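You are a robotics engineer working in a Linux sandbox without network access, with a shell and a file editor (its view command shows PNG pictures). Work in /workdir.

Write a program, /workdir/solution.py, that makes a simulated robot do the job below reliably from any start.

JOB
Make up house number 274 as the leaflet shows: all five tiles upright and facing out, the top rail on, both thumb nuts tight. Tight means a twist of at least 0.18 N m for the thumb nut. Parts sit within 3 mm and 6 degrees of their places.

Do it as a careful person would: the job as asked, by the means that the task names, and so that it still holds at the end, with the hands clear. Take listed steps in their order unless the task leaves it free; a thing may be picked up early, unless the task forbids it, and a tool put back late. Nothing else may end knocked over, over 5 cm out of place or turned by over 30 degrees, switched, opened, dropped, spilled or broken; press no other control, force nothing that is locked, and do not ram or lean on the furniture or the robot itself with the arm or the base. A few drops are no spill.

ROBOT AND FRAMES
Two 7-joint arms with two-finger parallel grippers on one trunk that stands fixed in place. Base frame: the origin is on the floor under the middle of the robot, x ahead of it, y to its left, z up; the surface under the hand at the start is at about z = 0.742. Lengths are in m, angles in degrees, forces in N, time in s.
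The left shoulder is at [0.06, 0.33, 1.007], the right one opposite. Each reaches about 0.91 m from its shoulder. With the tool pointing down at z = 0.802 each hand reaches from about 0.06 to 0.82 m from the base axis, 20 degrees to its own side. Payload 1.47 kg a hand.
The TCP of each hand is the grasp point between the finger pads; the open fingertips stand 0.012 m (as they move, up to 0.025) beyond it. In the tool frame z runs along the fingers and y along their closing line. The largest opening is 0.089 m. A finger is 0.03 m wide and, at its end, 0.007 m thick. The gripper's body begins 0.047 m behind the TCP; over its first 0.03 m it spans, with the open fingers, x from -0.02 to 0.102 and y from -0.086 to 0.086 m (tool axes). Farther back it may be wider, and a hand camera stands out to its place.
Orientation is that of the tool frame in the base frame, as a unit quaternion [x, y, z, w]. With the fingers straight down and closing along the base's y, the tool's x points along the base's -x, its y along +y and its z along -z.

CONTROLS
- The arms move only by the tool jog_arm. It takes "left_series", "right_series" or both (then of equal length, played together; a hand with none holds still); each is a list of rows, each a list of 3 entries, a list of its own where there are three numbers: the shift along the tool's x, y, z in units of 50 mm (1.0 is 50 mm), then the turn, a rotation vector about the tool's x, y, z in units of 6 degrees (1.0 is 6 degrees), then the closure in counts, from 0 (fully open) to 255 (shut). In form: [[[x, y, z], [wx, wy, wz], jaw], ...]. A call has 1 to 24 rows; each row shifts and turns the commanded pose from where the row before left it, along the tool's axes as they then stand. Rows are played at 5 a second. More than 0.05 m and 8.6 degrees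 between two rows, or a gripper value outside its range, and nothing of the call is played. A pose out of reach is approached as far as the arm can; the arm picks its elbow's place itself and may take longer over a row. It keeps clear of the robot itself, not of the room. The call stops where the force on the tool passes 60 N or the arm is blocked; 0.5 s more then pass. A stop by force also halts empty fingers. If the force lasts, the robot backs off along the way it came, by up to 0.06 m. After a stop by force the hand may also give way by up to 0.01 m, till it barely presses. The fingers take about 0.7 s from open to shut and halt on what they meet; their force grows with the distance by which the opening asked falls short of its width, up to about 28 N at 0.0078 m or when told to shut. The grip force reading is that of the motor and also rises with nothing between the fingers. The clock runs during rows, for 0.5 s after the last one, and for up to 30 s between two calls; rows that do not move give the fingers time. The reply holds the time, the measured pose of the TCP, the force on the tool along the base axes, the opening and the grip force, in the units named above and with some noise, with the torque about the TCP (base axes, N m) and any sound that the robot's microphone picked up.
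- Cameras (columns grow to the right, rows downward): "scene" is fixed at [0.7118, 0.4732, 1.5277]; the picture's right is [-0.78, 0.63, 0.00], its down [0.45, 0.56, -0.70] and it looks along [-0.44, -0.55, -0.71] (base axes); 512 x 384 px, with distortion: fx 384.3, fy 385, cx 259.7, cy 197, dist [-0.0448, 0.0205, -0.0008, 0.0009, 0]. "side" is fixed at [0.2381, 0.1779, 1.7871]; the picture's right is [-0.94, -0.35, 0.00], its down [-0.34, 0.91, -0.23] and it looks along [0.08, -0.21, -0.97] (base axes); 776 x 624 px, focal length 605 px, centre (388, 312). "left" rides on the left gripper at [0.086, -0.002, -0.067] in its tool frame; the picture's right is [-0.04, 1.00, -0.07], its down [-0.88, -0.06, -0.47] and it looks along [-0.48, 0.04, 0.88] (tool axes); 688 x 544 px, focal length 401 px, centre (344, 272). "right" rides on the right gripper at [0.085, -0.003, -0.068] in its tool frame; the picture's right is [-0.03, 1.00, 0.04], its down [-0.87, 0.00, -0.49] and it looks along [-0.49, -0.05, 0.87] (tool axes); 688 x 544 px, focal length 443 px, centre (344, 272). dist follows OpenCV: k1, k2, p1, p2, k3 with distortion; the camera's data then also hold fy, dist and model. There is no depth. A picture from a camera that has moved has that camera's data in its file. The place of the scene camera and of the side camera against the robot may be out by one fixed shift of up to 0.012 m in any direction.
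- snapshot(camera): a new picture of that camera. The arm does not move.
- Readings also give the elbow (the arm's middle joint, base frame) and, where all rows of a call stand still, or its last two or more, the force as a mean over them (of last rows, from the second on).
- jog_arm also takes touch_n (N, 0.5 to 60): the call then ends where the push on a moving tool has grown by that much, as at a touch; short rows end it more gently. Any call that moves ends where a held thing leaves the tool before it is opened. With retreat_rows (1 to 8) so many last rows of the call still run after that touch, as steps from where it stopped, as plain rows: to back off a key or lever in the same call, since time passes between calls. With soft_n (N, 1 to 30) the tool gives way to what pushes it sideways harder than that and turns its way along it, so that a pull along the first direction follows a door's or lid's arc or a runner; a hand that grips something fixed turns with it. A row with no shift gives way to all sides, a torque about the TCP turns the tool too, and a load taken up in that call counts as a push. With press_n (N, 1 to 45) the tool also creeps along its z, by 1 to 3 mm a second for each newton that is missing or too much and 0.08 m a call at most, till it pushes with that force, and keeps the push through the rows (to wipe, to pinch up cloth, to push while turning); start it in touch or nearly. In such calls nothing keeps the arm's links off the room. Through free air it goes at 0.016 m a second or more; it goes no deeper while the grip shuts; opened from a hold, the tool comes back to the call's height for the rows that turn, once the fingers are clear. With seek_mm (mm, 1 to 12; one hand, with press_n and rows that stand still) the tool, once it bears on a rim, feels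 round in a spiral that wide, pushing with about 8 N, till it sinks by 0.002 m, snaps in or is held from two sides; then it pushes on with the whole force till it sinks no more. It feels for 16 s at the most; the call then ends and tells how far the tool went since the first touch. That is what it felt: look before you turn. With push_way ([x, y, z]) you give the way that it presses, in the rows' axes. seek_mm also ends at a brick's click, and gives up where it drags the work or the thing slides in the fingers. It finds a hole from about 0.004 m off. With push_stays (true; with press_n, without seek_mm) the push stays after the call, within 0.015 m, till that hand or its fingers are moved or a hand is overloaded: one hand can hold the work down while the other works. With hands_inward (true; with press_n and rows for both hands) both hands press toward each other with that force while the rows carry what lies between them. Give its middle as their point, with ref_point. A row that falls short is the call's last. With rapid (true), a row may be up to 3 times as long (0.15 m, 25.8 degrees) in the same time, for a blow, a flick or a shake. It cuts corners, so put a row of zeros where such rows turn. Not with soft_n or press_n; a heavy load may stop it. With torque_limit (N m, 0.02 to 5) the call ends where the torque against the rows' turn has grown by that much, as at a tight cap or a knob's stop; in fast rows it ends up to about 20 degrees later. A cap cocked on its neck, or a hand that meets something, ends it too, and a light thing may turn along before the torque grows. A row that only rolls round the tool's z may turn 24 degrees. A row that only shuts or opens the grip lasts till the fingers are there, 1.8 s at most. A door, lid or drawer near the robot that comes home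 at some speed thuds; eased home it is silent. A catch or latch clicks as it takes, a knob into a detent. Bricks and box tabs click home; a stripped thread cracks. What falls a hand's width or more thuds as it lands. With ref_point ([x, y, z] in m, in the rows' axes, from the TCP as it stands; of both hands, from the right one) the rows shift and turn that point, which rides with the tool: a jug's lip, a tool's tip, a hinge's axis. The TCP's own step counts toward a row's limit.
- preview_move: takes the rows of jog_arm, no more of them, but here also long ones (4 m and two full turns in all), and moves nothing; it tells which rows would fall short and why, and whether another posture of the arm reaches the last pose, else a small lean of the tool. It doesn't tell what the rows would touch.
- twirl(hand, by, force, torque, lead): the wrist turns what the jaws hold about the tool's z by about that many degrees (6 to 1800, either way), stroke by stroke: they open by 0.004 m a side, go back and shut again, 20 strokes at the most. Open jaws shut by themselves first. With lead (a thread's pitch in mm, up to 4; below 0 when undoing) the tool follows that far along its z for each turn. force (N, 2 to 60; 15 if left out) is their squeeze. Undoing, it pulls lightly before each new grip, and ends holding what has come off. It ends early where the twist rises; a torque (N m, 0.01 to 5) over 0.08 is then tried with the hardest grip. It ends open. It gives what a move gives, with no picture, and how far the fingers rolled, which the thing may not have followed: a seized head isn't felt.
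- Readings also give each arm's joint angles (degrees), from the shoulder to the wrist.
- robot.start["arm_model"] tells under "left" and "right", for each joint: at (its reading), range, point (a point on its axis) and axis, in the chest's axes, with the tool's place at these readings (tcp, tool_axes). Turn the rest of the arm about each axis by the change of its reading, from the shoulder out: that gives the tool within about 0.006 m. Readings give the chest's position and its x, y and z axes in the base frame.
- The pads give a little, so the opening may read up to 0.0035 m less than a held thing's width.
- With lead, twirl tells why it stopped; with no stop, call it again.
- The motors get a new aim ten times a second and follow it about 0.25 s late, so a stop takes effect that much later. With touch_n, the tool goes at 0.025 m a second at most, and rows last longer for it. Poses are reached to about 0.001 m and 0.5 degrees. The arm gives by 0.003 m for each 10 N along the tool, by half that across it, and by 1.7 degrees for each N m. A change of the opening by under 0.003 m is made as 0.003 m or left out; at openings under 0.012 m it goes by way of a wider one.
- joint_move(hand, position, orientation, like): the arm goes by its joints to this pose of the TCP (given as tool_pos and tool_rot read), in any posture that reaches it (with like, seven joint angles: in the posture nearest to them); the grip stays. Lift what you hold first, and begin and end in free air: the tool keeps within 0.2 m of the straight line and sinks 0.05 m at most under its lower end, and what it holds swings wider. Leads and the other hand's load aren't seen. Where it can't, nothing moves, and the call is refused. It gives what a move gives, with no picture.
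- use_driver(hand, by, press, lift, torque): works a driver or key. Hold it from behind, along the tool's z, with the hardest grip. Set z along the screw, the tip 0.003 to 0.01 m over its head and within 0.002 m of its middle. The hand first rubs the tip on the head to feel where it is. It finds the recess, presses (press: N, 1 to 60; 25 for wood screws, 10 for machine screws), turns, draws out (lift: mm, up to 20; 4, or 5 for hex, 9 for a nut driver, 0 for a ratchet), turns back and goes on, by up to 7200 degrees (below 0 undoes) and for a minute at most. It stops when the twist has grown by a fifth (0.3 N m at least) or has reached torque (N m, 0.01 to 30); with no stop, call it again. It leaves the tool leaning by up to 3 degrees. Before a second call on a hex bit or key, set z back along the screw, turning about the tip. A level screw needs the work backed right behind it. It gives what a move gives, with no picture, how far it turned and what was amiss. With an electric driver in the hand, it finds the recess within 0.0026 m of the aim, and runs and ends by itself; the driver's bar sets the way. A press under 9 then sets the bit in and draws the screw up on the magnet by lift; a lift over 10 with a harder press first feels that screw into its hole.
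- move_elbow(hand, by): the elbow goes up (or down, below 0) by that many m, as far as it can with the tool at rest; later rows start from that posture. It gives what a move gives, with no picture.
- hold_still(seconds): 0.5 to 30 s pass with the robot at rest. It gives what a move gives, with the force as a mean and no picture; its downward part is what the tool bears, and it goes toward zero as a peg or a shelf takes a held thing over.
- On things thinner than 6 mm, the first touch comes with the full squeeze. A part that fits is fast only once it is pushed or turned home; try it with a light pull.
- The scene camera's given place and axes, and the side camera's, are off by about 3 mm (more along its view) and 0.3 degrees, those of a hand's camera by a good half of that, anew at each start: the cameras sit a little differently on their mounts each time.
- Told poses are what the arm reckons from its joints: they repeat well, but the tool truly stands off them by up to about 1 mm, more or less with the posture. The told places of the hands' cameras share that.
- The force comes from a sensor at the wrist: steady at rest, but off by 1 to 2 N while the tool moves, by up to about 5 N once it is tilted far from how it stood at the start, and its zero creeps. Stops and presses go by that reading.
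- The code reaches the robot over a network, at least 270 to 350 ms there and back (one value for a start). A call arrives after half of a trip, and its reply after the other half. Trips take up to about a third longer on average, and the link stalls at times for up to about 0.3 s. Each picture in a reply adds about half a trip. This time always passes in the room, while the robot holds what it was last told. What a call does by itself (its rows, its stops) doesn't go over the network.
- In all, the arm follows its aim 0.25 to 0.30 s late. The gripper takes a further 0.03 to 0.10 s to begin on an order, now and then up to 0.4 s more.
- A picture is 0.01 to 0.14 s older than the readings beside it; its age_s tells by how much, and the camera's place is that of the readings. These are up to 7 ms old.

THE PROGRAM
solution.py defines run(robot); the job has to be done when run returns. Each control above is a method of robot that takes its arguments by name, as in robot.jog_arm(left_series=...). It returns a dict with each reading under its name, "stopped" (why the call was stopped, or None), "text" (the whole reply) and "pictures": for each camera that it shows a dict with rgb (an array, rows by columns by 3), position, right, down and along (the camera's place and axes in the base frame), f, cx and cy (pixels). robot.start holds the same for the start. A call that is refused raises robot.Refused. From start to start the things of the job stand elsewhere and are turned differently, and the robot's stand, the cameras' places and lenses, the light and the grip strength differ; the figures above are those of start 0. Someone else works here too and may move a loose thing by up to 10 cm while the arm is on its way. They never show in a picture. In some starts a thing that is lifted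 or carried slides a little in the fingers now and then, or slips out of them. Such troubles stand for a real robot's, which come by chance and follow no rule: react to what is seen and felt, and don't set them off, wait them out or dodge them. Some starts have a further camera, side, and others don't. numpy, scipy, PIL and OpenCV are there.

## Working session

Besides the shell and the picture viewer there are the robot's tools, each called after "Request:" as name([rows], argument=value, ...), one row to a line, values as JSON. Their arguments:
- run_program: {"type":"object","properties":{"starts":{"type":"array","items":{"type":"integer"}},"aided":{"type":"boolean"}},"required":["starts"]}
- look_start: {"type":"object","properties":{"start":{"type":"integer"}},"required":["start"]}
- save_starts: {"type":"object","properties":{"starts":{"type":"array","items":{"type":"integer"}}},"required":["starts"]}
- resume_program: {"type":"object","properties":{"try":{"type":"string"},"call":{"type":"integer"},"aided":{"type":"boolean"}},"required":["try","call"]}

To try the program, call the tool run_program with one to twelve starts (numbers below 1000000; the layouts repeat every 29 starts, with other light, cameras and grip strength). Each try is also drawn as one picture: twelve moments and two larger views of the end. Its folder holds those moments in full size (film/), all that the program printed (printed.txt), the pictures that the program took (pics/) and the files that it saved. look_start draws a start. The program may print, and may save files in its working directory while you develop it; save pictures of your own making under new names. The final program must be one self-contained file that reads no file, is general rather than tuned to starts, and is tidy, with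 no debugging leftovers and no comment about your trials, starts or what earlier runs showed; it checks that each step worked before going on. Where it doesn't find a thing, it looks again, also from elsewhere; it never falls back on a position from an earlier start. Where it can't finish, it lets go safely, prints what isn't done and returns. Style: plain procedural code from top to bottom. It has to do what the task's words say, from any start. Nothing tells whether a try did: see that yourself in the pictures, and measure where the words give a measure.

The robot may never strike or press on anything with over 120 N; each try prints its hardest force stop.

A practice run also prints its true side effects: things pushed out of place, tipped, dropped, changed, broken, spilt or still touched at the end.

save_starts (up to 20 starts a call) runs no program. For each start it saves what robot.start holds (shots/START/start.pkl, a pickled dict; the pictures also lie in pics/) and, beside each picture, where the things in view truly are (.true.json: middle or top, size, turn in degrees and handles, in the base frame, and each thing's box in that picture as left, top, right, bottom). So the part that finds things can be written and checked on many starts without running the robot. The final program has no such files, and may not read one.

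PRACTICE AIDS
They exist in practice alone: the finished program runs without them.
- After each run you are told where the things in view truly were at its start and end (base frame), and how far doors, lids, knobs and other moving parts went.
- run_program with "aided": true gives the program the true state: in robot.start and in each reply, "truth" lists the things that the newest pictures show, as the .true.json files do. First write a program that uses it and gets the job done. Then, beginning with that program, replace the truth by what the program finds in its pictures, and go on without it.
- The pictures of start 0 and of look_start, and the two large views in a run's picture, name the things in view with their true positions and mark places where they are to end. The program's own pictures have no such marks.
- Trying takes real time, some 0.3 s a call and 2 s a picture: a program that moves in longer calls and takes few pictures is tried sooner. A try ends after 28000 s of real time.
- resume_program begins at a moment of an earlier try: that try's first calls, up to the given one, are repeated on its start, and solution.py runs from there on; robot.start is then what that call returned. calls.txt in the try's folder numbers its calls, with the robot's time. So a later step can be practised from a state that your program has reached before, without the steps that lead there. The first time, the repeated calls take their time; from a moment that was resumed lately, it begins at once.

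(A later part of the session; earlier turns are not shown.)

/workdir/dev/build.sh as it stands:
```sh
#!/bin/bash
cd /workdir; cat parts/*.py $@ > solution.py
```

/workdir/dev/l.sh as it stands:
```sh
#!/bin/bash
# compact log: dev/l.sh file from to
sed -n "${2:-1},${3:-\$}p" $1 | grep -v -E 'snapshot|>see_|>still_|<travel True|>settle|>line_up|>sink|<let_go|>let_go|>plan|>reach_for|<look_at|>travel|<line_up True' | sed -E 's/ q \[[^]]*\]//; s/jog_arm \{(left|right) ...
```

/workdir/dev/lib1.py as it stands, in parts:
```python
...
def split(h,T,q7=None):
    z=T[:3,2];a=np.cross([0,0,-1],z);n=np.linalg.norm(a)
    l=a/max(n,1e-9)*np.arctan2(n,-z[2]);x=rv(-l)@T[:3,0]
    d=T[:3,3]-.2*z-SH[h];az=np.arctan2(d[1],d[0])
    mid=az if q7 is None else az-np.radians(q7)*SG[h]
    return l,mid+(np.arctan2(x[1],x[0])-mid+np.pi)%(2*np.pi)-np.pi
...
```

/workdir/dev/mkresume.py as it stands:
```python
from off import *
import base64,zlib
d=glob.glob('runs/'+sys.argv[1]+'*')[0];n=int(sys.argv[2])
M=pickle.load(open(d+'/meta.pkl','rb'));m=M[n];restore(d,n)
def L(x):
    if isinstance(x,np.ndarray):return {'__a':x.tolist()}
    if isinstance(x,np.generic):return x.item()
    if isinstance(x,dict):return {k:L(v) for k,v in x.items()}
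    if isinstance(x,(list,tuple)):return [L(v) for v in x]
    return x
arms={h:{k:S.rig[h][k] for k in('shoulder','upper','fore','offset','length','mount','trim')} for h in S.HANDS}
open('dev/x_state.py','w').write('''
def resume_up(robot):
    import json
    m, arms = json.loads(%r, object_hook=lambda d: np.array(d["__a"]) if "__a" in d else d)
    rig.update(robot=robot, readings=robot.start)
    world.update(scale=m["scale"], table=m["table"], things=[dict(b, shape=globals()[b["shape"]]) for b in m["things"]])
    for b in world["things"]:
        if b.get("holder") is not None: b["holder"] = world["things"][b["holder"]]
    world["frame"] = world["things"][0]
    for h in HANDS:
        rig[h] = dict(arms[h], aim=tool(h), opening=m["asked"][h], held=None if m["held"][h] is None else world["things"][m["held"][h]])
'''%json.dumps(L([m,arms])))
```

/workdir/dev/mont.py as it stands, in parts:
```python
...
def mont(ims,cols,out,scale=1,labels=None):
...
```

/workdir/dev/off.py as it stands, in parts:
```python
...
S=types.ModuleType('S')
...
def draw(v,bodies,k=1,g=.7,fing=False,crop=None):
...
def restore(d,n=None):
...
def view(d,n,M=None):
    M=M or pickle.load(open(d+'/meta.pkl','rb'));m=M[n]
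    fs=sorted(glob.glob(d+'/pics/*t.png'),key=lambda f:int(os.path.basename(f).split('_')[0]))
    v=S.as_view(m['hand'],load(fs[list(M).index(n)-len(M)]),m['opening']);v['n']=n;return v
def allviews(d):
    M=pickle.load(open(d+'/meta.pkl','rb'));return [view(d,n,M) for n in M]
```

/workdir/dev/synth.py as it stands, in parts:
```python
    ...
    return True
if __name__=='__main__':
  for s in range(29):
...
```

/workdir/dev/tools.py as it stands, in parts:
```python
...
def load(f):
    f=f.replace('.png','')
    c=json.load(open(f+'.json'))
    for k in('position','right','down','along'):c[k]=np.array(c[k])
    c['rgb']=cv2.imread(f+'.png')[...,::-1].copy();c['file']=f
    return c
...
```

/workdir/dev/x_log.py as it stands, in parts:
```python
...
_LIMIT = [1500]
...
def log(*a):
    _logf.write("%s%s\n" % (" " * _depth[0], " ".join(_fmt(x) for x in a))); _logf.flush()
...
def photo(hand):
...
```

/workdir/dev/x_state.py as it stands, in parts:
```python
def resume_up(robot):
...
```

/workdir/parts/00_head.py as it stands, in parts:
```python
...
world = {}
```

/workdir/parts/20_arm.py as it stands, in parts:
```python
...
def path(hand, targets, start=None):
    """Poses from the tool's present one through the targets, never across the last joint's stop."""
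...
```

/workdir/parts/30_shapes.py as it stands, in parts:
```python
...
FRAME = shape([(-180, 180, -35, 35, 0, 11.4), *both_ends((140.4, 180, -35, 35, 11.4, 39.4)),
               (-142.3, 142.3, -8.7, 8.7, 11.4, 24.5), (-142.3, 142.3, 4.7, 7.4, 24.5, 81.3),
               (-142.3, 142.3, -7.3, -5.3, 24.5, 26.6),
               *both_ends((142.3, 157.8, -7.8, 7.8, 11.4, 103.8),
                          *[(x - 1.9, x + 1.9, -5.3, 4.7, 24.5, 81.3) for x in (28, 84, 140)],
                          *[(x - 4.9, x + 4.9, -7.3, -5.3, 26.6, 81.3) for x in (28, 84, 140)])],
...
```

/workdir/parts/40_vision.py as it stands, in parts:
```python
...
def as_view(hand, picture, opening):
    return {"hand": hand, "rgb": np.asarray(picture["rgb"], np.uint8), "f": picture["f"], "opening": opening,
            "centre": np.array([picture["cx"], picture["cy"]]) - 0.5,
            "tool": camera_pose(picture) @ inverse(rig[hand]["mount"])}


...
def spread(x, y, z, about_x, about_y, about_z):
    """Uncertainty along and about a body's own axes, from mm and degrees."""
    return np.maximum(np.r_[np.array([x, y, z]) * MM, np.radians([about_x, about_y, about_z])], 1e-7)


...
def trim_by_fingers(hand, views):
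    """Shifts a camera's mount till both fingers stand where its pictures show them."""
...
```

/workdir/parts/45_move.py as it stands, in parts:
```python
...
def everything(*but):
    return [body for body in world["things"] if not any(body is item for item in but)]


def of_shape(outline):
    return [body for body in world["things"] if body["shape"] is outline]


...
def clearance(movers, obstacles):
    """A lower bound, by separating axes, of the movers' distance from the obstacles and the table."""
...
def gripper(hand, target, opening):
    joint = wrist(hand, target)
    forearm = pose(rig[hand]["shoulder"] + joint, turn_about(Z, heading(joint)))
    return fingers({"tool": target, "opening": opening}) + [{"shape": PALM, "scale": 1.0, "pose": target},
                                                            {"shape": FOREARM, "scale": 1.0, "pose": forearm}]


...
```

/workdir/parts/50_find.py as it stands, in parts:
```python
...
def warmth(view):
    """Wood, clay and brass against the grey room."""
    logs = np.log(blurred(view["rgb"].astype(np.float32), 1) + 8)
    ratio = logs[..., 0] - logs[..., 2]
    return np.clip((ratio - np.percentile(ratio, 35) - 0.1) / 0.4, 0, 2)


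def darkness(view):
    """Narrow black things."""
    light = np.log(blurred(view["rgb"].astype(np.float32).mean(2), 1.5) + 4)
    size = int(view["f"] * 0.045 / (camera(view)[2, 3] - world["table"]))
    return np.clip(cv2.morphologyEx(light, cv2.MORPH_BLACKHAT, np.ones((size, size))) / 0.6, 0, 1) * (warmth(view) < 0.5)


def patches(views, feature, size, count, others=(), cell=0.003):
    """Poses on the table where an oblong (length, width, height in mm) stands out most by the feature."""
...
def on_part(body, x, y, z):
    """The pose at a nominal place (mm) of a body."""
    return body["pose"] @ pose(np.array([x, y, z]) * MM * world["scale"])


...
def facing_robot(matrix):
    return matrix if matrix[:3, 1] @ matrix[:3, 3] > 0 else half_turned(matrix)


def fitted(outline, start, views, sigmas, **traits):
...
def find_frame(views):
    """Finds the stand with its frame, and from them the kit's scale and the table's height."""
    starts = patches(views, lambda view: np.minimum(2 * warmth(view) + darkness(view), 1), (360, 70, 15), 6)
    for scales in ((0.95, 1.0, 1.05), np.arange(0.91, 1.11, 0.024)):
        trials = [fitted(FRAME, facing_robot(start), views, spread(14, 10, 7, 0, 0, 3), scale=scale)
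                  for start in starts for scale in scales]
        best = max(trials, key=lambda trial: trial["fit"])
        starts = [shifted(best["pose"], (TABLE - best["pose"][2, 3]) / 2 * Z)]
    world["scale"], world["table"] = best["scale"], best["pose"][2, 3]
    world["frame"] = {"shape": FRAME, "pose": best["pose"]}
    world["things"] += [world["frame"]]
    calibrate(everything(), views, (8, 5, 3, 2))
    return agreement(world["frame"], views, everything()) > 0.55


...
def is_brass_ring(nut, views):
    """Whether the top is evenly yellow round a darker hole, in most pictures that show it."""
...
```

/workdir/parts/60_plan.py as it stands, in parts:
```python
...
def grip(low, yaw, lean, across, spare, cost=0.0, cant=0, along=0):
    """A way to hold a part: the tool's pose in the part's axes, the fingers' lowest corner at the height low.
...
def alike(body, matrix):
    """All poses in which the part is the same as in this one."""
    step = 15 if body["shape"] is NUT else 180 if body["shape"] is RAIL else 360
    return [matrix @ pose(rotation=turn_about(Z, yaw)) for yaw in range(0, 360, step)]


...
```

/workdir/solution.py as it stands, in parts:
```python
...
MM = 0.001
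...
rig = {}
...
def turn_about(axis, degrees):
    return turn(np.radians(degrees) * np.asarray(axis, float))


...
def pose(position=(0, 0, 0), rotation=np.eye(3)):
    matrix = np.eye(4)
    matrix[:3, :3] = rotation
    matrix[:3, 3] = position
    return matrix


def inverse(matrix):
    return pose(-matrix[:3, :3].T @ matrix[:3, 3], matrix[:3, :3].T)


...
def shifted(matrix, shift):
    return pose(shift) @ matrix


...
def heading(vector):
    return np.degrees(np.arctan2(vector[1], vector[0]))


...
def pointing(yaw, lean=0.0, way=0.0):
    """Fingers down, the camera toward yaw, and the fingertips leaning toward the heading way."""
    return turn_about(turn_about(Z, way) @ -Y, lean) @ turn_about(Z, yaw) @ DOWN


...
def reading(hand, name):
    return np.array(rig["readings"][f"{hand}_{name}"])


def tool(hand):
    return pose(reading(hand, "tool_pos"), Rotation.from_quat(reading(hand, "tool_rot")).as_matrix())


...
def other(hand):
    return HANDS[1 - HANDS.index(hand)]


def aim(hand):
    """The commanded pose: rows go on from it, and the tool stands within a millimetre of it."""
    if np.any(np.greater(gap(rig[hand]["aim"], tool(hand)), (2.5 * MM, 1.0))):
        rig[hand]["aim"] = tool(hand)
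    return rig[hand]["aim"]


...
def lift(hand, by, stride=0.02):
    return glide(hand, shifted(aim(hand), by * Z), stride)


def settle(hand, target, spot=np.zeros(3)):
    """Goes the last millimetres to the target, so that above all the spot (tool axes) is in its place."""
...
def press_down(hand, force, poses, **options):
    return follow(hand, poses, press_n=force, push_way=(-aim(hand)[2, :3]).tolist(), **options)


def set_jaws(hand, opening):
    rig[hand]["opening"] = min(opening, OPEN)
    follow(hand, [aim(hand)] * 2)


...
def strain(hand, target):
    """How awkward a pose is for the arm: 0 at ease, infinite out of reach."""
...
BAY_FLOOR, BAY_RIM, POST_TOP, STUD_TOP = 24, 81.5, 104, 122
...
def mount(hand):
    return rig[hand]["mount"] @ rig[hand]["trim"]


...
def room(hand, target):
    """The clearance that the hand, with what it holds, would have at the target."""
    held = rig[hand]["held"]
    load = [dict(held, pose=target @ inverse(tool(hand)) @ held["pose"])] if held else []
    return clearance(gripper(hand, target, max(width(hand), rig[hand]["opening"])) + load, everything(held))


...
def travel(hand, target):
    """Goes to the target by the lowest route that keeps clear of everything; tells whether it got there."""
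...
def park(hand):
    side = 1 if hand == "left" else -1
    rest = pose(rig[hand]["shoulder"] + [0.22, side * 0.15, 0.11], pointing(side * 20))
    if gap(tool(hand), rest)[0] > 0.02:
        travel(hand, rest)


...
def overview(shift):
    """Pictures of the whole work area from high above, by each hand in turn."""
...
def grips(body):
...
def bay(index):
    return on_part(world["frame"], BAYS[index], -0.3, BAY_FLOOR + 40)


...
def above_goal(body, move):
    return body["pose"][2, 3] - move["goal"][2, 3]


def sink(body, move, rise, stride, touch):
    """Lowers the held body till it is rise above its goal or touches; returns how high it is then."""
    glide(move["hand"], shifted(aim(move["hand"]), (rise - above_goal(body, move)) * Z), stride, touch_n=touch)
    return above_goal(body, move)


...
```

```bash
cd /workdir && cat > dev/held.py <<'E'
from off import *
# held.py cols zoom size RUN:n[r] ...  crop round the held body
ims=[]
for a in sys.argv[4:]:
    r,n=a.split(':');d=glob.glob('runs/'+r)[0];k=int(n.rstrip('r'));v=restore(d,k)
    m=pickle.load(open(d+'/meta.pkl','rb'))[k];b=S.world['things'][m['held'][m['hand']]];z=int(sys.argv[3])
    ims.append(draw(v,[] if 'r' in n else [b for b in S.everything() if len(b['shape']['edges'])],float(sys.argv[2]),float(os.environ.get('G',.6)),'r' not in n,(S.on_part(b,0,0,float(os.environ.get('OZ',-10)))[:3,3],(z,z))))
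mont(ims,int(sys.argv[1]),'pics/m.png',1,sys.argv[4:])
E
python3 dev/held.py 3 1.3 520 023_start90:104 023_start102:118 023_start102:118r 023_start89:139 023_start89:139r 023_start89:175
```

```text
(no output)
```

View /workdir/pics/m.png

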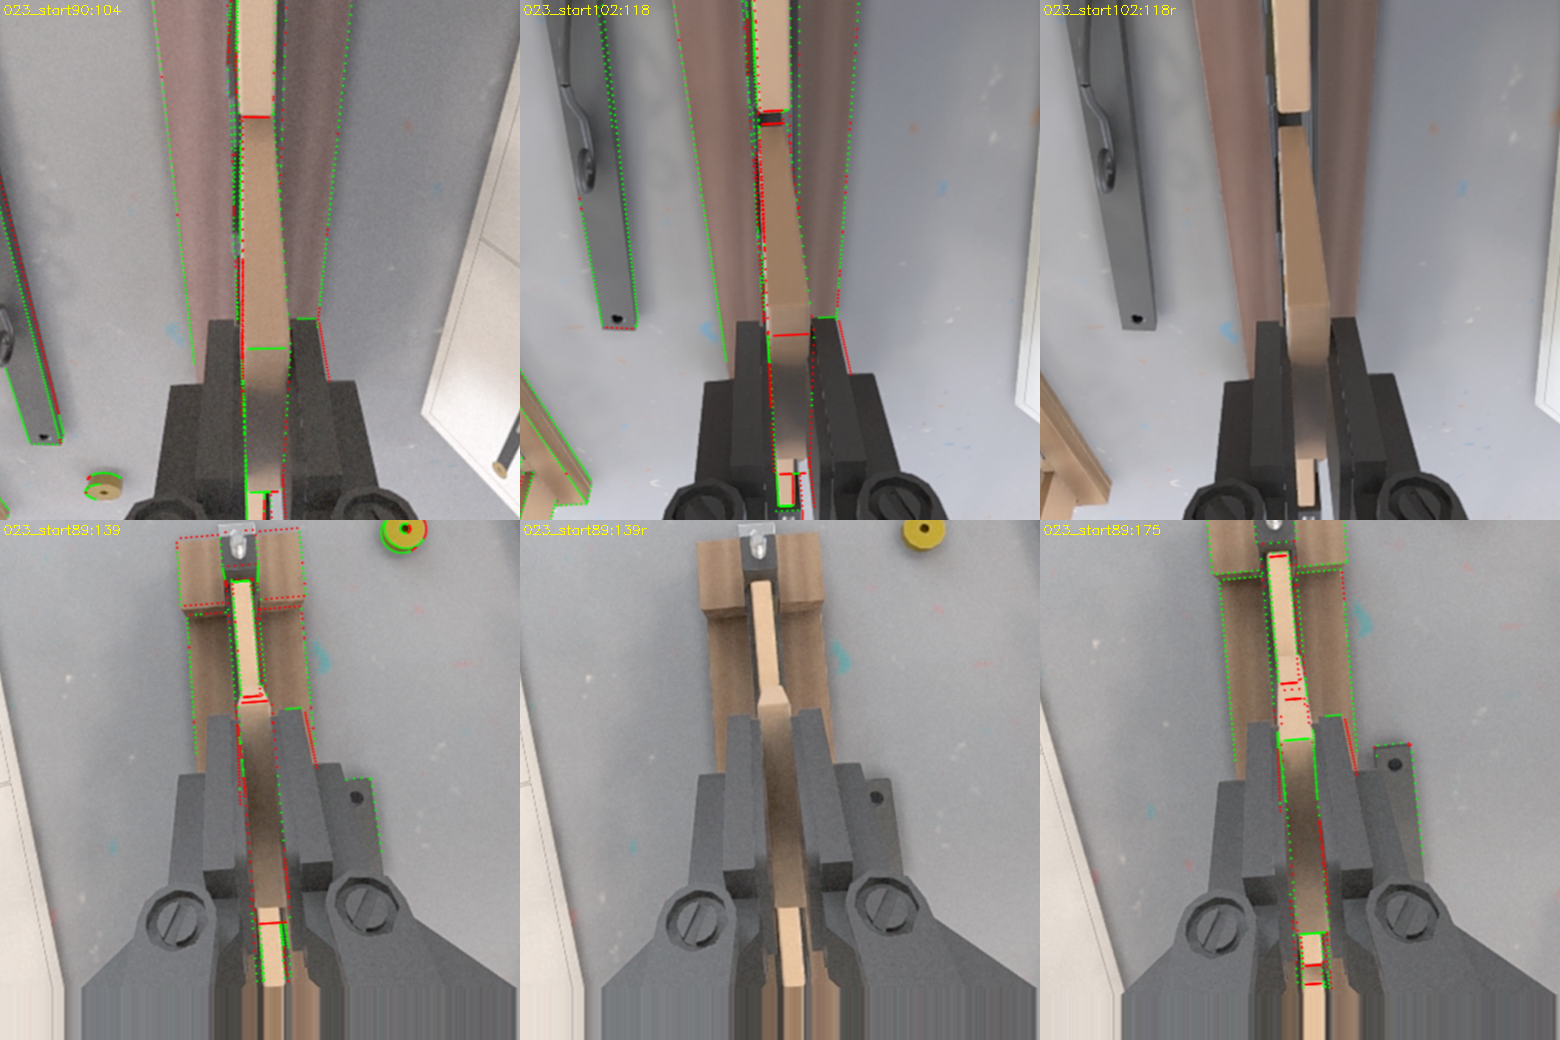

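```bash
cd /workdir
python3 dev/mkresume.py 023_start90 100 && cat > dev/x_2.py <<'E'
def run(robot):
    resume_up(robot)
    hand = "left"; tile = rig[hand]["held"]; goal = bay(1)
    move = dict(hand=hand, goal=goal)
    hold = grips(tile)[36]["hold"]
    tile["pose"] = tool(hand) @ inverse(hold)
    rim = (BAY_RIM - BAY_FLOOR) * MM * world["scale"]
    for along, across in [(0,0),(0,1),(0,2),(0,3),(0,-1),(0,-2),(0,-3),(1,0),(2,0),(3,0),(-1,0),(-2,0),(-3,0),(-4,0),(-5,0)]:
        g = goal @ pose(np.array([along, across, 0]) * MM)
        settle(hand, shifted(g @ hold, (rim + .012) * Z))
        settle(hand, shifted(g @ hold, (rim + .005) * Z))
        p0 = (inverse(goal) @ tile["pose"] @ pose(-.038 * Z))[:2, 3] * 1000
        a = sink(tile, move, rim - 0.01, 0.002, 4); b = a
        if a > rim - .007:
            press_down(hand, 7, [aim(hand)] * 5, soft_n=1.5); b = above_goal(tile, move)
        p1 = (inverse(goal) @ tile["pose"] @ pose(-.038 * Z))[:2, 3] * 1000
        log("RES", along, across, p0.round(1), "touch %.1f press %.1f" % ((a - rim) * 1000, (b - rim) * 1000), p1.round(1), tile["pose"], reading(hand, "contact_force").round(1))
        lift(hand, rim + .02 - b, .006)
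_LIMIT[0] = 500
E
bash dev/build.sh dev/x_log.py dev/x_state.py dev/x_2.py; grep -c while solution.py
```

```text
0
```

Request:
resume_program(try="023_start90", call=99)

```text
start 90: the program ran to its end; ended at 348 s after 75 calls; force stops 0; side effects: sign two is still touched; picture: runs/024_start90/film.png
truly, at the start (base frame, m): sprig tile middle [0.31, 0.165, 0.778], turned 134.0 degrees; number two tile middle [0.451, 0.013, 0.778], turned 133.0 degrees; number seven tile middle [0.61, -0.205, 0.778], turned 135.0 degrees; number four tile middle [0.357, 0.114, 0.778], turned 133.0 degrees; sprig tile middle [0.659, -0.254, 0.778], turned 135.0 degrees; top rail middle [0.629, -0.063, 0.751], turned -54.0 degrees; thumb nut middle [0.488, 0.142, 0.739], turned 41.0 degrees; thumb nut middle [0.78, -0.218, 0.739], turned -127.0 degrees; number one tile middle [0.562, -0.156, 0.778], turned -45.0 degrees; number nine tile middle [0.404, 0.063, 0.778], turned -47.0 degrees; slotted holder middle [0.381, 0.089, 0.743], turned -47.0 degrees; slotted holder middle [0.634, -0.23, 0.743], turned -45.0 degrees; number five tile middle [0.707, -0.304, 0.778], turned -45.0 degrees; sign frame middle [0.692, 0.049, 0.797], turned -49.0 degrees
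truly, at the end (base frame, m): sprig tile middle [0.621, 0.132, 0.794], turned -49.0 degrees; number two tile middle [0.653, 0.094, 0.865], turned -49.0 degrees; number seven tile middle [0.61, -0.205, 0.778], turned 135.0 degrees; number four tile middle [0.357, 0.114, 0.778], turned 133.0 degrees; sprig tile middle [0.762, -0.032, 0.794], turned -49.0 degrees; top rail middle [0.629, -0.063, 0.751], turned -54.0 degrees; thumb nut middle [0.488, 0.142, 0.739], turned 41.0 degrees; thumb nut middle [0.78, -0.218, 0.739], turned -127.0 degrees; sign frame middle [0.691, 0.05, 0.797], turned -49.0 degrees; leaflet middle [0.821, 0.194, 0.86], turned -47.0 degrees; number nine tile middle [0.404, 0.063, 0.778], turned -47.0 degrees; number one tile middle [0.562, -0.156, 0.778], turned -45.0 degrees; slotted holder middle [0.38, 0.089, 0.743], turned -47.0 degrees; slotted holder middle [0.634, -0.23, 0.743], turned -45.0 degrees; number five tile middle [0.707, -0.304, 0.778], turned -45.0 degrees
```

```bash
cd /workdir && grep RES runs/024_start90/log.txt; W=150 dev/l.sh runs/024_start90/log.txt 1 9; grep -m1 "<survey" -B3 runs/023_start90/log.txt | cut -c1-200; grep -E "<see_seat|<sink" runs/023_start90/log.txt | head -8
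```

```text
RES 0 0 [0.7, 0.9] touch -9.6 press -9.6 [0.6, 0.5] <657.9 89.6 839.5 y-49.4 t0.1@118> [-0.2, 0.2, -0.3]
RES 0 1 [1.0, 2.0] touch 0.1 press -9.8 [0.7, 1.5] <658.8 90.2 839.3 y-49.4 t0.2@92> [-0.4, -0.2, -0.1]
RES 0 2 [-0.0, 2.2] touch -10.8 press -10.8 [0.5, 1.5] <658.7 90.4 838.3 y-49.4 t0.2@92> [-0.4, -0.2, -0.2]
RES 0 3 [0.4, 3.5] touch -0.1 press -0.1 [0.8, 3.8] <660.4 91.4 849.0 y-49.3 t0.3@-133> [-1.1, 0.2, 5.5]
RES 0 -1 [0.8, -0.6] touch -10.1 press -10.1 [0.6, -0.4] <657.1 88.8 839.0 y-49.3 t0.3@-151> [0.1, 0.6, -0.4]
RES 0 -2 [0.8, -1.7] touch -1.9 press -2.0 [1.3, -0.8] <657.1 88.0 847.1 y-49.3 t0.5@-172> [-1.5, 2.4, 6.6]
RES 0 -3 [-0.2, -2.5] touch -9.7 press -9.7 [-0.1, -2.0] <655.4 88.3 839.4 y-49.2 t0.3@-152> [0.7, 0.8, 0.0]
RES 1 0 [0.6, 0.8] touch -10.6 press -10.6 [0.7, 0.5] <657.9 89.3 838.5 y-49.3 t0.3@-133> [-0.3, 0.4, -0.3]
RES 2 0 [2.4, 0.7] touch -1.5 press -6.2 [1.4, 0.0] <658.0 88.7 842.9 y-49.3 t0.3@141> [0.0, 0.4, -0.3]
RES 3 0 [3.1, 0.1] touch -0.1 press -0.3 [4.4, 0.1] <659.7 86.8 848.8 y-49.3 t0.8@133> [-0.8, 1.0, 5.9]
RES -1 0 [-0.7, 0.1] touch -10.1 press -10.1 [-0.7, -0.0] <656.7 90.0 839.0 y-48.8 t0.2@-104> [0.0, 0.1, -0.3]
RES -2 0 [-1.6, -0.2] touch -9.8 press -9.8 [-0.7, 0.1] <656.7 90.1 839.3 y-48.8 t0.2@-104> [0.0, 0.1, -0.3]
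RES -3 0 [-2.8, -0.2] touch -9.5 press -9.5 [-1.3, 0.1] <656.3 90.7 839.6 y-48.8 t0.1@-146> [1.3, -1.6, 0.7]
RES -4 0 [-3.2, 0.1] touch -6.4 press -16.9 [-1.6, -0.2] <656.0 90.7 832.2 y-48.9 t0.0@-31> [2.1, -1.4, -0.3]
RES -5 0 [-5.2, -0.2] touch -0.0 press -0.1 [-5.3, -0.0] <653.8 93.5 849.0 y-49.3 t0.3@-56> [-1.5, 0.1, 7.0]
#1 j2} <657.6 90.5 908.4 y130.6 t10.1@-49> w7.7 F [0.1, 0.2, -0.1] T [-0.04, 0.02, 0.01] 
#2 j1} <657.7 90.6 908.5 y130.6 t10.1@-49> w7.7 F [-0.1, 0.2, -0.1] T [-0.03, -0.01, 0.02] 
#3 j1} <657.9 90.3 901.2 y130.6 t10.1@-49> w7.7 F [0.1, 0.4, -0.2] T [-0.07, 0.03, 0.0] 
#4 j8 touch_n=4} <657.5 90.1 886.6 y130.6 t10.1@-49> w7.7 F [-0.2, 0.2, -0.3] T [-0.07, 0.0, 0.01] 
<sink 0.04549 TILE2<657.9 89.6 839.5 y-49.4 t0.1@118> fit0.71
RES 0 0 [0.7, 0.9] touch -9.6 press -9.6 [0.6, 0.5] <657.9 89.6 839.5 y-49.4 t0.1@118> [-0.2, 0.2, -0.3]
#5 j5} <657.6 90.7 916.4 y130.6 t10.1@-49> w7.7 F [-0.2, 0.3, -0.7] T [-0.06, -0.03, 0.0] 
#6 j1} <658.3 91.1 908.6 y130.6 t10.1@-49> w7.7 F [-0.1, 0.2, -0.3] T [-0.04, 0.0, -0.01] 
 <find_rails [RAIL<628.7 -63.0 732.9 y-54.0 t0.0@-159> fit0.86]
 >find_nuts [view, view, view7, view9, view11, view13..10]   [t52 r88]
 <find_nuts [NUT<779.3 -217.7 732.9 y178.1 t0.0@130> fit0.87, NUT<487.9 142.9 732.9 y-0.8 t0.0@64> fit0.84]
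<survey [view, view, view7, view9, view11, view13..10]
   <see_seat 0.6872 FRAME<691.7 49.3 732.9 y-49.2 t0.0@-98>
   <see_seat 0.7042 FRAME<691.9 49.2 733.0 y-49.1 t0.0@-98>
  <sink 0.05339 TILEsprig<622.1 130.2 847.7 y-48.7 t0.2@-17> fit0.71
   <see_seat 0.6865 FRAME<691.7 49.1 733.0 y-49.2 t0.0@-98>
  <sink 0.04504 TILEsprig<621.4 129.8 839.4 y-49.5 t0.1@5> fit0.66
  <sink 0.0001356 TILEsprig<621.5 130.0 794.5 y-49.4 t0.1@-39> fit0.66
   <see_seat 0.7099 FRAME<691.1 49.8 732.7 y-49.2 t0.0@-98>
   <see_seat 0.6916 FRAME<690.9 49.5 732.7 y-49.2 t0.0@-98>
```

```bash
cd /workdir; grep -E "<find" runs/023_start99/log.txt | cut -c1-220; cat > dev/t11.py <<'E'
from off import *
d='runs/023_start99';M=pickle.load(open(d+'/meta.pkl','rb'));ns=list(M)
restore(d,ns[9]);V=allviews(d)[:8]
print([(len(b['shape']['boxes']),b['pose'][:3,3]) for b in S.everything() if b['shape'] is not S.TILE])
S.world['things']=[b for b in S.everything() if b['shape'] is not S.NUT]
sig=S.spread(3+22/30,3+22/8,0,0,0,3)
for p in S.patches(V,S.warmth,(22,22,11),14,S.everything()):
    b=S.fitted(S.NUT,p,V,sig);print(p[:3,3],round(b['fit'],2),S.is_brass_ring(b,V))
mont([draw(v,[],1,.7) for v in V[:3]],3,'pics/m.png',.7)
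E
python3 dev/t11.py
```

```text
 <find_frame False
 <find_frame False
 <find_frame False
[(22, array([ 0.658, -0.047,  0.744]))]
[ 0.861 -0.347  0.744] 0.74 True
[ 0.42  -0.134  0.744] 0.78 True
[ 0.993 -0.467  0.744] 0.38 False
[ 0.99  -0.485  0.744] 0.39 False
[0.594 0.106 0.744] 0.31 False
[ 0.786 -0.179  0.744] 0.25 False
[0.375 0.061 0.744] 0.34 False
[ 0.531 -0.164  0.744] 0.29 False
[ 0.573 -0.179  0.744] 0.3 False
[ 0.999 -0.452  0.744] 0.43 False
[0.348 0.034 0.744] 0.22 False
[ 0.558 -0.14   0.744] 0.35 False
[ 0.516 -0.152  0.744] 0.28 False
[ 0.735 -0.398  0.744] 0.36 False
```

View /workdir/pics/m.png

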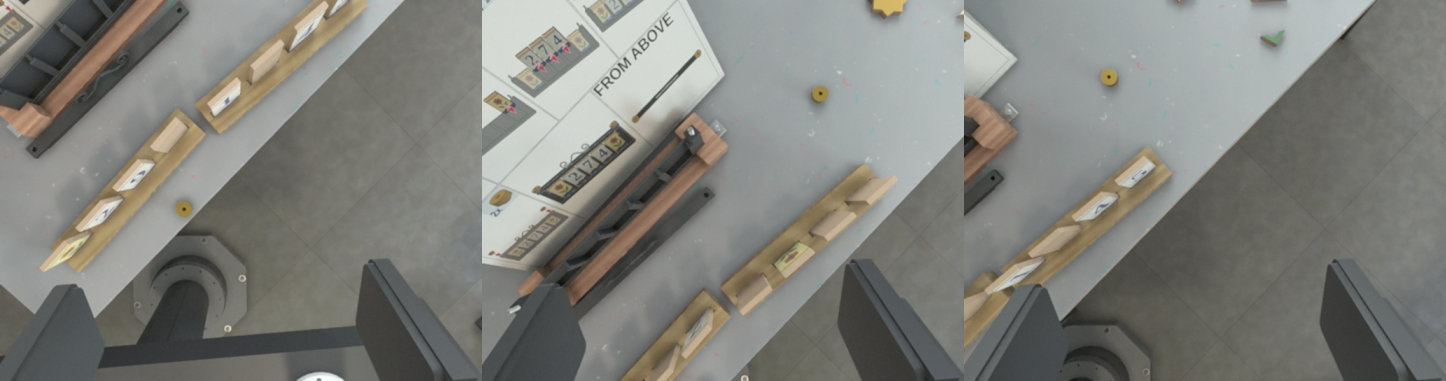

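```bash
cd /workdir && cat > dev/t12.py <<'E'
from off import *
import json
cv2.setNumThreads(1)
def survey_views(d):
    M=pickle.load(open(d+'/meta.pkl','rb'));ns=list(M);restore(d,ns[0])
    V=[S.as_view(h,load(d+'/pics/000_%s.png'%h),S.OPEN) for h in S.HANDS if os.path.exists(d+'/pics/000_%s.png'%h)]+[view(d,n,M) for n in ns[:8]]
    S.world.update(scale=1.0,table=S.TABLE,things=[])
    for h in S.HANDS:S.rig[h]['trim']=np.eye(4);S.trim_by_fingers(h,V)
    return V
if __name__=='__main__':
  for d in sys.argv[1:]:
    V=survey_views(d);t=time.time()
    st=S.patches(V,lambda v:np.minimum(2*S.warmth(v)+S.darkness(v),1),(360,70,15),5)
    print(d,len(V),[[int(100*max(S.fitted(S.FRAME,S.facing_robot(p)@S.pose([0,a,0]),V,S.spread(14,10,7,0,0,3),scale=k)['fit'] for k in(.95,1,1.05))) for a in (0,.025)] for p in st],'%.0fs'%(time.time()-t),flush=True)
E
(timeout 550 python3 dev/t12.py runs/023_start{99,88,89,90,92,102} & timeout 550 python3 dev/t12.py runs/023_start{108,115} runs/021_* ; wait)
```

```text
runs/023_start99 10 [[29, 29], [32, 68], [29, 29], [29, 28], [18, 18]] 16s
runs/023_start108 10 [[28, 28], [34, 34], [45, 43], [22, 22], [14, 14]] 19s
runs/023_start88 10 [[26, 26], [29, 27], [58, 58], [20, 21], [19, 19]] 14s
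runs/023_start115 10 [[29, 29], [27, 27], [63, 63], [21, 19], [25, 23]] 20s
runs/023_start89 10 [[62, 62], [31, 32], [29, 28], [14, 16], [22, 19]] 17s
runs/021_start58 10 [[36, 36], [37, 31], [59, 58], [26, 25], [20, 26]] 16s
runs/023_start90 10 [[68, 68], [34, 34], [26, 28], [23, 23], [22, 23]] 17s
runs/021_start60 10 [[67, 68], [34, 34], [29, 29], [21, 21], [26, 23]] 20s
runs/023_start92 10 [[30, 29], [34, 34], [57, 57], [20, 20], [20, 19]] 15s
runs/021_start79 10 [[32, 32], [31, 31], [52, 44], [18, 18], [25, 25]] 15s
runs/023_start102 10 [[56, 54], [29, 29], [29, 29], [27, 27], [15, 16]] 17s
runs/021_start86 10 [[32, 32], [31, 32], [24, 24], [28, 30], [59, 59]] 12s
```

```bash
cd /workdir && python3 - <<'E'
p='parts/50_find.py'; s=open(p).read()
s=s.replace('''    starts = patches(views, lambda view: np.minimum(2 * warmth(view) + darkness(view), 1), (360, 70, 15), 6)
''','''    starts = patches(views, lambda view: np.minimum(2 * warmth(view) + darkness(view), 1), (360, 70, 15), 9)
    starts = [facing_robot(start) @ pose(back * Y) for start in starts for back in (0, 0.025)]
''').replace('fitted(FRAME, facing_robot(start), views,','fitted(FRAME, start, views,')
open(p,'w').write(s)
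E
cat > dev/t11.py <<'E'
from off import *
d='runs/023_start88';v=restore(d)
F=S.world['frame'];print(S.world['scale'])
for b in S.of_shape(S.EASEL)+S.of_shape(S.NUT): print((S.inverse(F['pose'])@b['pose'])[:3,3])
for nut in S.of_shape(S.NUT):
  for lean in (-40,-20,0,20,40,60):
    w=S.grip(2,0,lean,25,12);row=[]
    for m in S.alike(nut,S.pose(nut['pose'][:3,3],F['pose'][:3,:3]))[::2]:
        P=S.gripper('left',m@w['hold'],w['opening']);E=S.everything(nut)
        row.append('%d/%d/%d'%tuple(1000*S.clearance(p,E) for p in (P[:2],P[2:3],P[3:])))
    print(lean,' '.join('%11s'%r for r in row))
mont([draw(view(d,n),[],1,.7) for n in list(pickle.load(open(d+'/meta.pkl','rb')))[5:6]]+[cv2.imread(sorted(glob.glob(d+'/film/*'))[-1])],2,'pics/m.png',.9)
E
python3 dev/t11.py; ls runs/023_start88/film | tail -4
```

```text
0.9864246277041869
[-0.066  0.156  0.004]
[0.106 0.078 0.   ]
[-0.161  0.052  0.   ]
-40     0/-6/40     3/-6/40    3/-16/25    3/-47/-3    3/-46/12    3/-10/31     1/-6/10   -16/-45/5    -9/-44/8    3/-25/29  -10/-36/40  -16/-19/40
-20     0/15/40     3/22/40     3/-6/40    3/-20/40    3/-18/40     3/10/40     0/12/40   -4/-25/40    3/-27/40     3/-9/40    3/-24/40    -4/-9/40
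0     0/15/40     3/10/40      3/5/40      3/7/40      3/5/40     3/10/40     0/15/40     3/-8/40    3/-23/40    3/-13/40    3/-13/40      3/6/40
20     0/12/40    -4/-5/40    3/-22/40    3/-16/40    3/-22/40    -4/-5/40     0/15/40      3/5/40      3/0/40      3/1/40     3/-2/40      3/7/40
40     1/12/10   -16/-45/5    -9/-44/8    3/-17/29  -10/-35/40  -16/-19/40     0/12/40     3/27/40      3/4/25    3/-18/-3    3/-16/12     3/23/31
60    1/12/-28 -27/-67/-23 -31/-51/-36    -7/-46/1  -27/-50/19  -24/-16/34      0/0/17     3/12/20   3/-31/-24  3/-99/-100  3/-111/-72   3/-46/-11
-40   -20/-6/40   -15/-6/40  -13/-37/40    0/-45/15  -10/-48/39  -14/-12/40     0/-6/40   -19/-6/40  -19/-24/40  -10/-27/40  -12/-45/40  -20/-46/37
-20    -9/-3/40   -15/-1/40  -12/-12/40    0/-22/40  -10/-20/40    -14/8/40      0/0/40  -16/-13/40  -15/-27/40    0/-12/40  -10/-24/40  -15/-34/40
0     0/-3/40    -13/0/40      0/0/40      2/0/40      0/0/40      0/0/40      0/0/40    -13/0/40     0/-5/40      2/0/40    0/-10/40    0/-23/40
20      0/0/40  -16/-13/40  -15/-27/40     0/-4/40  -10/-24/40  -15/-29/40    -9/-3/40   -15/-7/40    -12/1/40      0/0/40  -10/-15/40   -14/-7/40
40     0/15/40  -19/-10/40  -19/-24/40  -10/-27/40  -12/-42/40  -20/-41/37   -20/-6/40    -15/7/40   -13/-6/40    0/-21/15  -10/-19/39   -14/13/40
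60     0/12/40    -23/7/40  -22/-13/23  -14/-20/18  -17/-49/16  -23/-61/26   -20/-7/-5   -13/-6/12  -8/-95/-42   2/-99/-81 -7/-107/-38  -11/-21/40
08_227s.png
09_270s.png
10_325s.png
11_377s.png
```

View /workdir/pics/m.png

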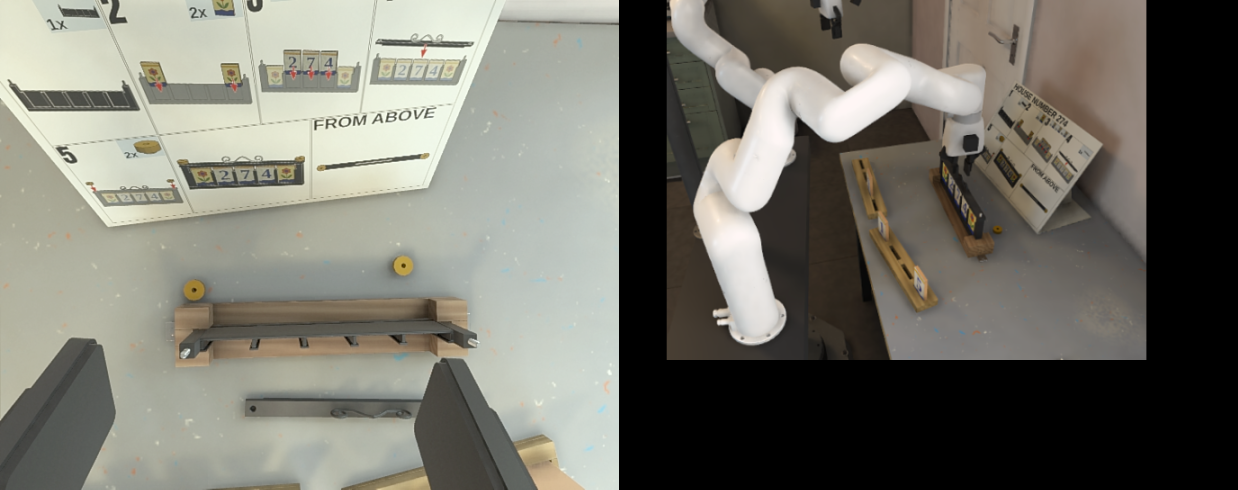

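```bash
cd /workdir && cat dev/synth.py dev/t8.py
```

```text
from off import *
FAR={12:None,18:'011_start47',19:'011_start48',21:'011_start50',28:'010_start28'}
def synth(s,rng=None):
    "world from the truth files; with rng the tiles are shuffled and turned"
    T=things(s) if s>10 else [t for f in glob.glob(f'shots/{s}/pics/*.true.json') for t in json.load(open(f))['things']]
    T=list({(t['name'],tuple(t['centre'])):t for t in T}.values())
    get=lambda k:[t for t in T if k in t['name']]
    c='dev/cache/w%d.pkl'%s
    runs=[d for d in sorted(glob.glob('runs/*start*')) if int(d.split('start')[-1].split('_')[0])%29==s and os.path.exists(d+'/meta.pkl') and '<survey' in open(d+'/log.txt').read()]
    if runs:
        M=pickle.load(open(runs[-1]+'/meta.pkl','rb'));restore(runs[-1],min(n for n in M if len(M[n]['things'])>14))
        if len(S.of_shape(S.FRAME))>1:del S.world['things'][1]
    else:
        if not get('frame') or len(get('holder'))<2 or not get('rail'):return False
        start(s);f=get('frame')[0];k=f['size'][0]/.316;z=f['foot_top_z'][0]-.012*k;S.world.update(scale=k,table=z)
        B=lambda sh,t:dict(shape=sh,pose=S.facing_robot(body(sh,*t['centre'][:2],t['yaw'])['pose']))
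        W=S.world['things'];S.world['frame']=B(S.FRAME,f);W+=[S.world['frame']]
        for t in get('leaflet'):
            P=B(S.EASEL,t)['pose']@S.pose([0,-.075,.005],S.turn_about(S.X,-30));W+=[dict(shape=S.EASEL,scale=t['size'][0]/.42,pose=P)]
        W+=[B(S.HOLDER,t) for t in get('holder')[:2]]
        W+=[dict(shape=S.TILE,pose=S.on_part(h,x,0,47),holder=h) for h in S.of_shape(S.HOLDER) for x in S.SLOTS]
        W+=[B(S.RAIL,get('rail')[0])]+[B(S.NUT,t) for t in get('thumb nut')[:2]]
    rng=rng or np.random.default_rng(s)
    for t,f in zip(S.of_shape(S.TILE),rng.permutation(['sprig','sprig','2','7','4','1','5','9'])):
        t['face']=str(f)
        if rng.random()<.5:t['pose']=S.half_turned(t['pose'])
    return True
if __name__=='__main__':
  for s in range(29):
    if not synth(s):print(s,'--');continue
    F=S.world['frame'];r=S.of_shape(S.RAIL)[0];g=S.on_part(F,0,0,101)
    for x in S.BAYS:S.world['things'].append(dict(shape=S.TILE,pose=S.on_part(F,x,0,64)))
    o=[]
    for place in (r['pose'],g):
      best=[]
      for h in S.HANDS:
        for off in (0,-25,25,-50,50):
          for lean in range(-60,61,20):
            for cant in range(-18,19,3):
                w=S.grip(2.5+22*abs(np.sin(np.radians(cant))),0,lean,20,9,(off/25)**2,cant);w['hold']=S.pose([off/1000,0,0])@w['hold']
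                best.append((w['cost'],h,off,lean,cant,w))
      b=(np.inf,)
      for c,h,off,lean,cant,w in sorted(best,key=lambda o:o[0]):
        if c<b[0]:
            c+=S.easiest(h,r,w,S.alike(r,place),w['opening'])[0];b=min(b,(round(c,1),h,off,lean,cant))
      o.append(tuple(map(str,b)))
    print(s,F['pose'][:2,3],round(S.heading(F['pose'][:,0])),(S.inverse(F['pose'])@r['pose'])[:2,3],*[' '.join(x)+' |' for x in o])
from synth import *
def go(b,g):
    o=[]
    for k in range(4):
        m=S.plan(b,g)
        if m['cost']==np.inf:o.append('NONE');break
        H=m['hold'];o.append('%s%d/%d%s%s c%.0f%s'%(m['hand'][0],m['width']*1000,S.angle_between(H[:3,2],-S.Z)+.5,' cant%d'%round(np.degrees(np.arcsin(H[2,1]))) if abs(H[2,1])>.01 else '',' o%d'%(H[0,3]*1000) if abs(H[0,3])>.02 else '',m['cost']-14,' d%d'%(m['drop']*1000) if m['drop'] else ''))
        b['pose']=m['goal']
        if m['last']:break
        o[-1]+='(bay)' if abs((S.inverse(S.world['frame']['pose'])@b['pose'])[1,3])<.01 else ''
    b.update(pose=g,holder=None);return '>'.join(o)
for a in sys.argv[1:]:
    s=int(a)
    if not synth(s%29,np.random.default_rng(s)):print(s,'--');continue
    t0=time.time();o=[];F=S.world['frame']
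    for bay in (0,4,1,2,3):
        g=S.bay(bay);t=min((t for t in S.of_shape(S.TILE) if t.get('face')==S.NUMBER[bay] and t['holder']),key=lambda t:S.gap(t['pose'],g)[0]);o.append(go(t,g))
    o.append('R '+go(S.of_shape(S.RAIL)[0],S.on_part(F,0,0,101)))
    N=sorted(S.of_shape(S.NUT),key=lambda n:(S.inverse(F['pose'])@n['pose'])[0,3])
    for n,x in zip(N,S.STUDS):o.append('N '+go(n,S.on_part(F,x,0,112)))
    print(s,' | '.join(o),' [%ds]'%(time.time()-t0),flush=True)
```

```bash
cd /workdir && for s in 92 108 115; do f=runs/023_start$s/log.txt; echo == $s; grep -E "<sink" $f | awk '{printf "%s:%.0f ", substr($3,1,1), $2*1000}'; echo; grep -E "twist|torque against|stopped in row.*torque" $f | sed -E 's/ q \[[^]]*\]//; s/jog_arm \{(left|right)_series=/j/; s/^ +//; s/\((left|right) hand.*//' | cut -c1-160; done
```

```text
== 92
T:49 T:-0 T:50 T:-0 T:49 T:0 T:49 T:-0 T:50 T:-1 R:17 R:17 R:14 N:9 N:9 N:8 
#242 j13 torque_limit=0.25 rapid=True} <547.7 -203.2 894.1 y11.2 t0.3@-129> w24.8 F [0.0, 0.5, 0.3] T [0.18, -0.02, -0.27] stopped in row 9 
#244 j21 torque_limit=0.3} <547.5 -201.7 892.8 y102.2 t0.2@-83> w24.8 F [-0.1, 0.3, 0.1] T [0.07, -0.05, -0.3] stopped in row 7 
#246 j21 torque_limit=0.3} <547.5 -201.6 892.9 y102.5 t0.2@-83> w24.8 F [-0.3, 1.1, 0.7] T [-0.11, 0.03, -0.07] stopped in row 7 
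#304 j13 torque_limit=0.25 rapid=True} <557.9 -510.2 892.8 y-72.0 t0.5@158> w26.0 F [-1.7, 1.6, 0.1] T [-0.06, 0.01, -0.06] stopped in row 12 
#306 j21 torque_limit=0.3} <557.8 -512.3 892.2 y44.3 t0.4@-101> w24.8 F [-1.0, 0.5, 0.1] T [0.06, -0.06, -0.17] stopped in row 13 
#308 j21 torque_limit=0.3} <557.7 -511.0 892.6 y43.7 t0.4@-124> w24.8 F [0.0, 0.2, 0.2] T [0.07, -0.06, -0.25] stopped in row 15 
== 108
T:49 T:0 T:4 T:0 T:49 T:1 T:49 T:16 T:49 T:1 T:4 T:0 T:49 T:0 R:14 N:7 N:7 
#279 j13 torque_limit=0.25 rapid=True} <613.0 206.2 884.1 y-18.4 t0.2@170> w25.5 F [-0.6, 0.0, -0.2] T [-0.23, -0.1, -0.18] stopped in row 9 
#281 j21 torque_limit=0.3} <612.9 206.7 883.6 y71.2 t0.4@17> w26.0 F [-0.4, 0.3, 0.1] T [-0.1, -0.16, -0.11] stopped in row 4 
#283 j21 torque_limit=0.3} <613.1 207.8 883.8 y73.3 t0.2@126> w26.5 F [-1.2, 0.1, -0.1] T [-0.11, -0.21, -0.21] stopped in row 4 
#397 j9 torque_limit=0.25 rapid=False} <820.8 -16.1 885.7 y7.2 t50.1@6> w26.5 F [0.4, 0.1, 0.5] T [0.13, -0.03, -0.23] stopped in row 9 
#399 j21 torque_limit=0.3} <823.6 -21.8 886.1 y59.3 t49.8@58> w26.8 F [-1.0, 0.4, 0.7] T [-0.15, -0.05, -0.35] stopped in row 4 
#401 j21 torque_limit=0.3} <823.6 -21.9 886.2 y59.2 t50.4@58> w26.8 F [-0.4, 0.7, 0.7] T [0.0, -0.05, -0.39] stopped in row 4 
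== 115
T:48 T:36 T:3 T:0 T:48 T:36 T:48 T:20 T:3 T:1 T:48 T:17 T:15 T:4 T:0 T:48 T:16 R:14 N:7 N:7 
#338 j13 torque_limit=0.25 rapid=False} <812.8 118.3 878.3 y-59.8 t50.5@-60> w24.4 F [-0.3, 0.4, -0.3] T [-0.12, -0.03, -0.24] stopped in row 13 
#340 j21 torque_limit=0.3} <809.7 107.4 879.8 y26.5 t50.3@26> w24.4 F [0.9, -0.3, 0.0] T [0.02, 0.06, -0.04] stopped in row 4 
#342 j21 torque_limit=0.3} <808.6 107.2 880.8 y25.6 t49.9@26> w24.4 F [0.8, -0.1, -0.1] T [-0.14, 0.04, -0.14] stopped in row 4 
#421 j17 torque_limit=0.25 rapid=False} <793.2 -189.4 881.2 y-17.6 t39.8@-17> w24.4 F [1.2, -0.4, 0.2] T [-0.07, 0.05, -0.33] stopped in row 14 
#423 j21 torque_limit=0.3} <796.7 -196.0 881.5 y71.6 t40.3@71> w24.4 F [-0.1, -0.4, -1.3] T [0.25, -0.01, -0.28] stopped in row 3 
#425 j21 torque_limit=0.3} <796.7 -195.8 881.7 y71.5 t39.9@71> w24.4 F [-0.5, -0.7, -0.9] T [0.29, -0.08, -0.24] stopped in row 4 
```

```bash
cd /workdir && python3 dev/mkresume.py 023_start89 141 && cat > dev/x_2.py <<'E'
def show(body, hand):
    helper, side = other(hand), 1 if hand == "left" else -1
    upright = pose(rotation=turn_about(Z, -heading(tool(hand)[:3, 1]) - 90) @ tool(hand)[:3, :3])
    targets = [pose((x, side * 0.13, world["table"] + 0.27), turn_about(Z, yaw)) @ upright for x in (0.34, 0.41, 0.48) for yaw in (-20, 20)]
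    target = min(targets, key=lambda target: strain(hand, target) - 1000 * room(hand, target))
    rotation = pointing(-side * 90, 30, side * 90)
    eye = target[:3, 3] - 0.03 * Z - 0.32 * rotation @ mount(helper)[:3, 2]
    if not (travel(hand, target) and travel(helper, pose(eye - rotation @ mount(helper)[:3, 3], rotation))):
        return False
    photo(helper); photo(hand)
    park(helper)
def run(robot):
    resume_up(robot)
    hand = "right"; tile = rig[hand]["held"]
    tile["pose"] = tool(hand) @ inverse(grips(tile)[20]["hold"])
    show(tile, hand)
    travel(hand, pose((.56, -.12, .95), turn_about(Z, 30)) @ grips(tile)[20]["hold"])
    rig[hand]["held"] = None; set_jaws(hand, .02); tile["pose"] = shifted(tile["pose"], -Z)
    overview((0, 0, 0))
_LIMIT[0] = 500
E
bash dev/build.sh dev/x_log.py dev/x_state.py dev/x_2.py; grep -c while solution.py
```

```text
0
```

Request:
resume_program(try="023_start89", call=140)

```text
start 89: the program ran to its end; ended at 381 s after 28 calls; force stops 0; side effects: none; picture: runs/025_start89/film.png
truly, at the start (base frame, m): sprig tile middle [0.515, -0.2, 0.788], turned -69.0 degrees; number two tile middle [0.468, -0.073, 0.788], turned -69.0 degrees; number seven tile middle [0.639, -0.328, 0.788], turned 141.0 degrees; number four tile middle [0.444, -0.01, 0.788], turned 111.0 degrees; sprig tile middle [0.691, -0.371, 0.788], turned 141.0 degrees; top rail middle [0.611, -0.051, 0.761], turned 130.0 degrees; thumb nut middle [0.438, 0.063, 0.75], turned -86.0 degrees; thumb nut middle [0.762, -0.302, 0.75], turned -70.0 degrees; number one tile middle [0.587, -0.285, 0.788], turned -39.0 degrees; number nine tile middle [0.492, -0.136, 0.788], turned -69.0 degrees; slotted holder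 middle [0.665, -0.349, 0.754], turned -39.0 degrees; slotted holder middle [0.48, -0.105, 0.754], turned -69.0 degrees; number five tile middle [0.743, -0.414, 0.788], turned -39.0 degrees; sign frame middle [0.727, -0.106, 0.807], turned -51.0 degrees
truly, at the end (base frame, m): sprig tile middle [0.661, -0.025, 0.804], turned -51.0 degrees; number two tile middle [0.694, -0.065, 0.804], turned -51.0 degrees; number seven tile middle [0.727, -0.106, 0.804], turned -51.0 degrees; number four tile middle [0.551, -0.066, 0.748], turned 19.0 degrees; sprig tile middle [0.794, -0.188, 0.804], turned -51.0 degrees; top rail middle [0.612, -0.051, 0.761], turned 131.0 degrees; thumb nut middle [0.438, 0.063, 0.75], turned -86.0 degrees; thumb nut middle [0.762, -0.302, 0.75], turned -70.0 degrees
```

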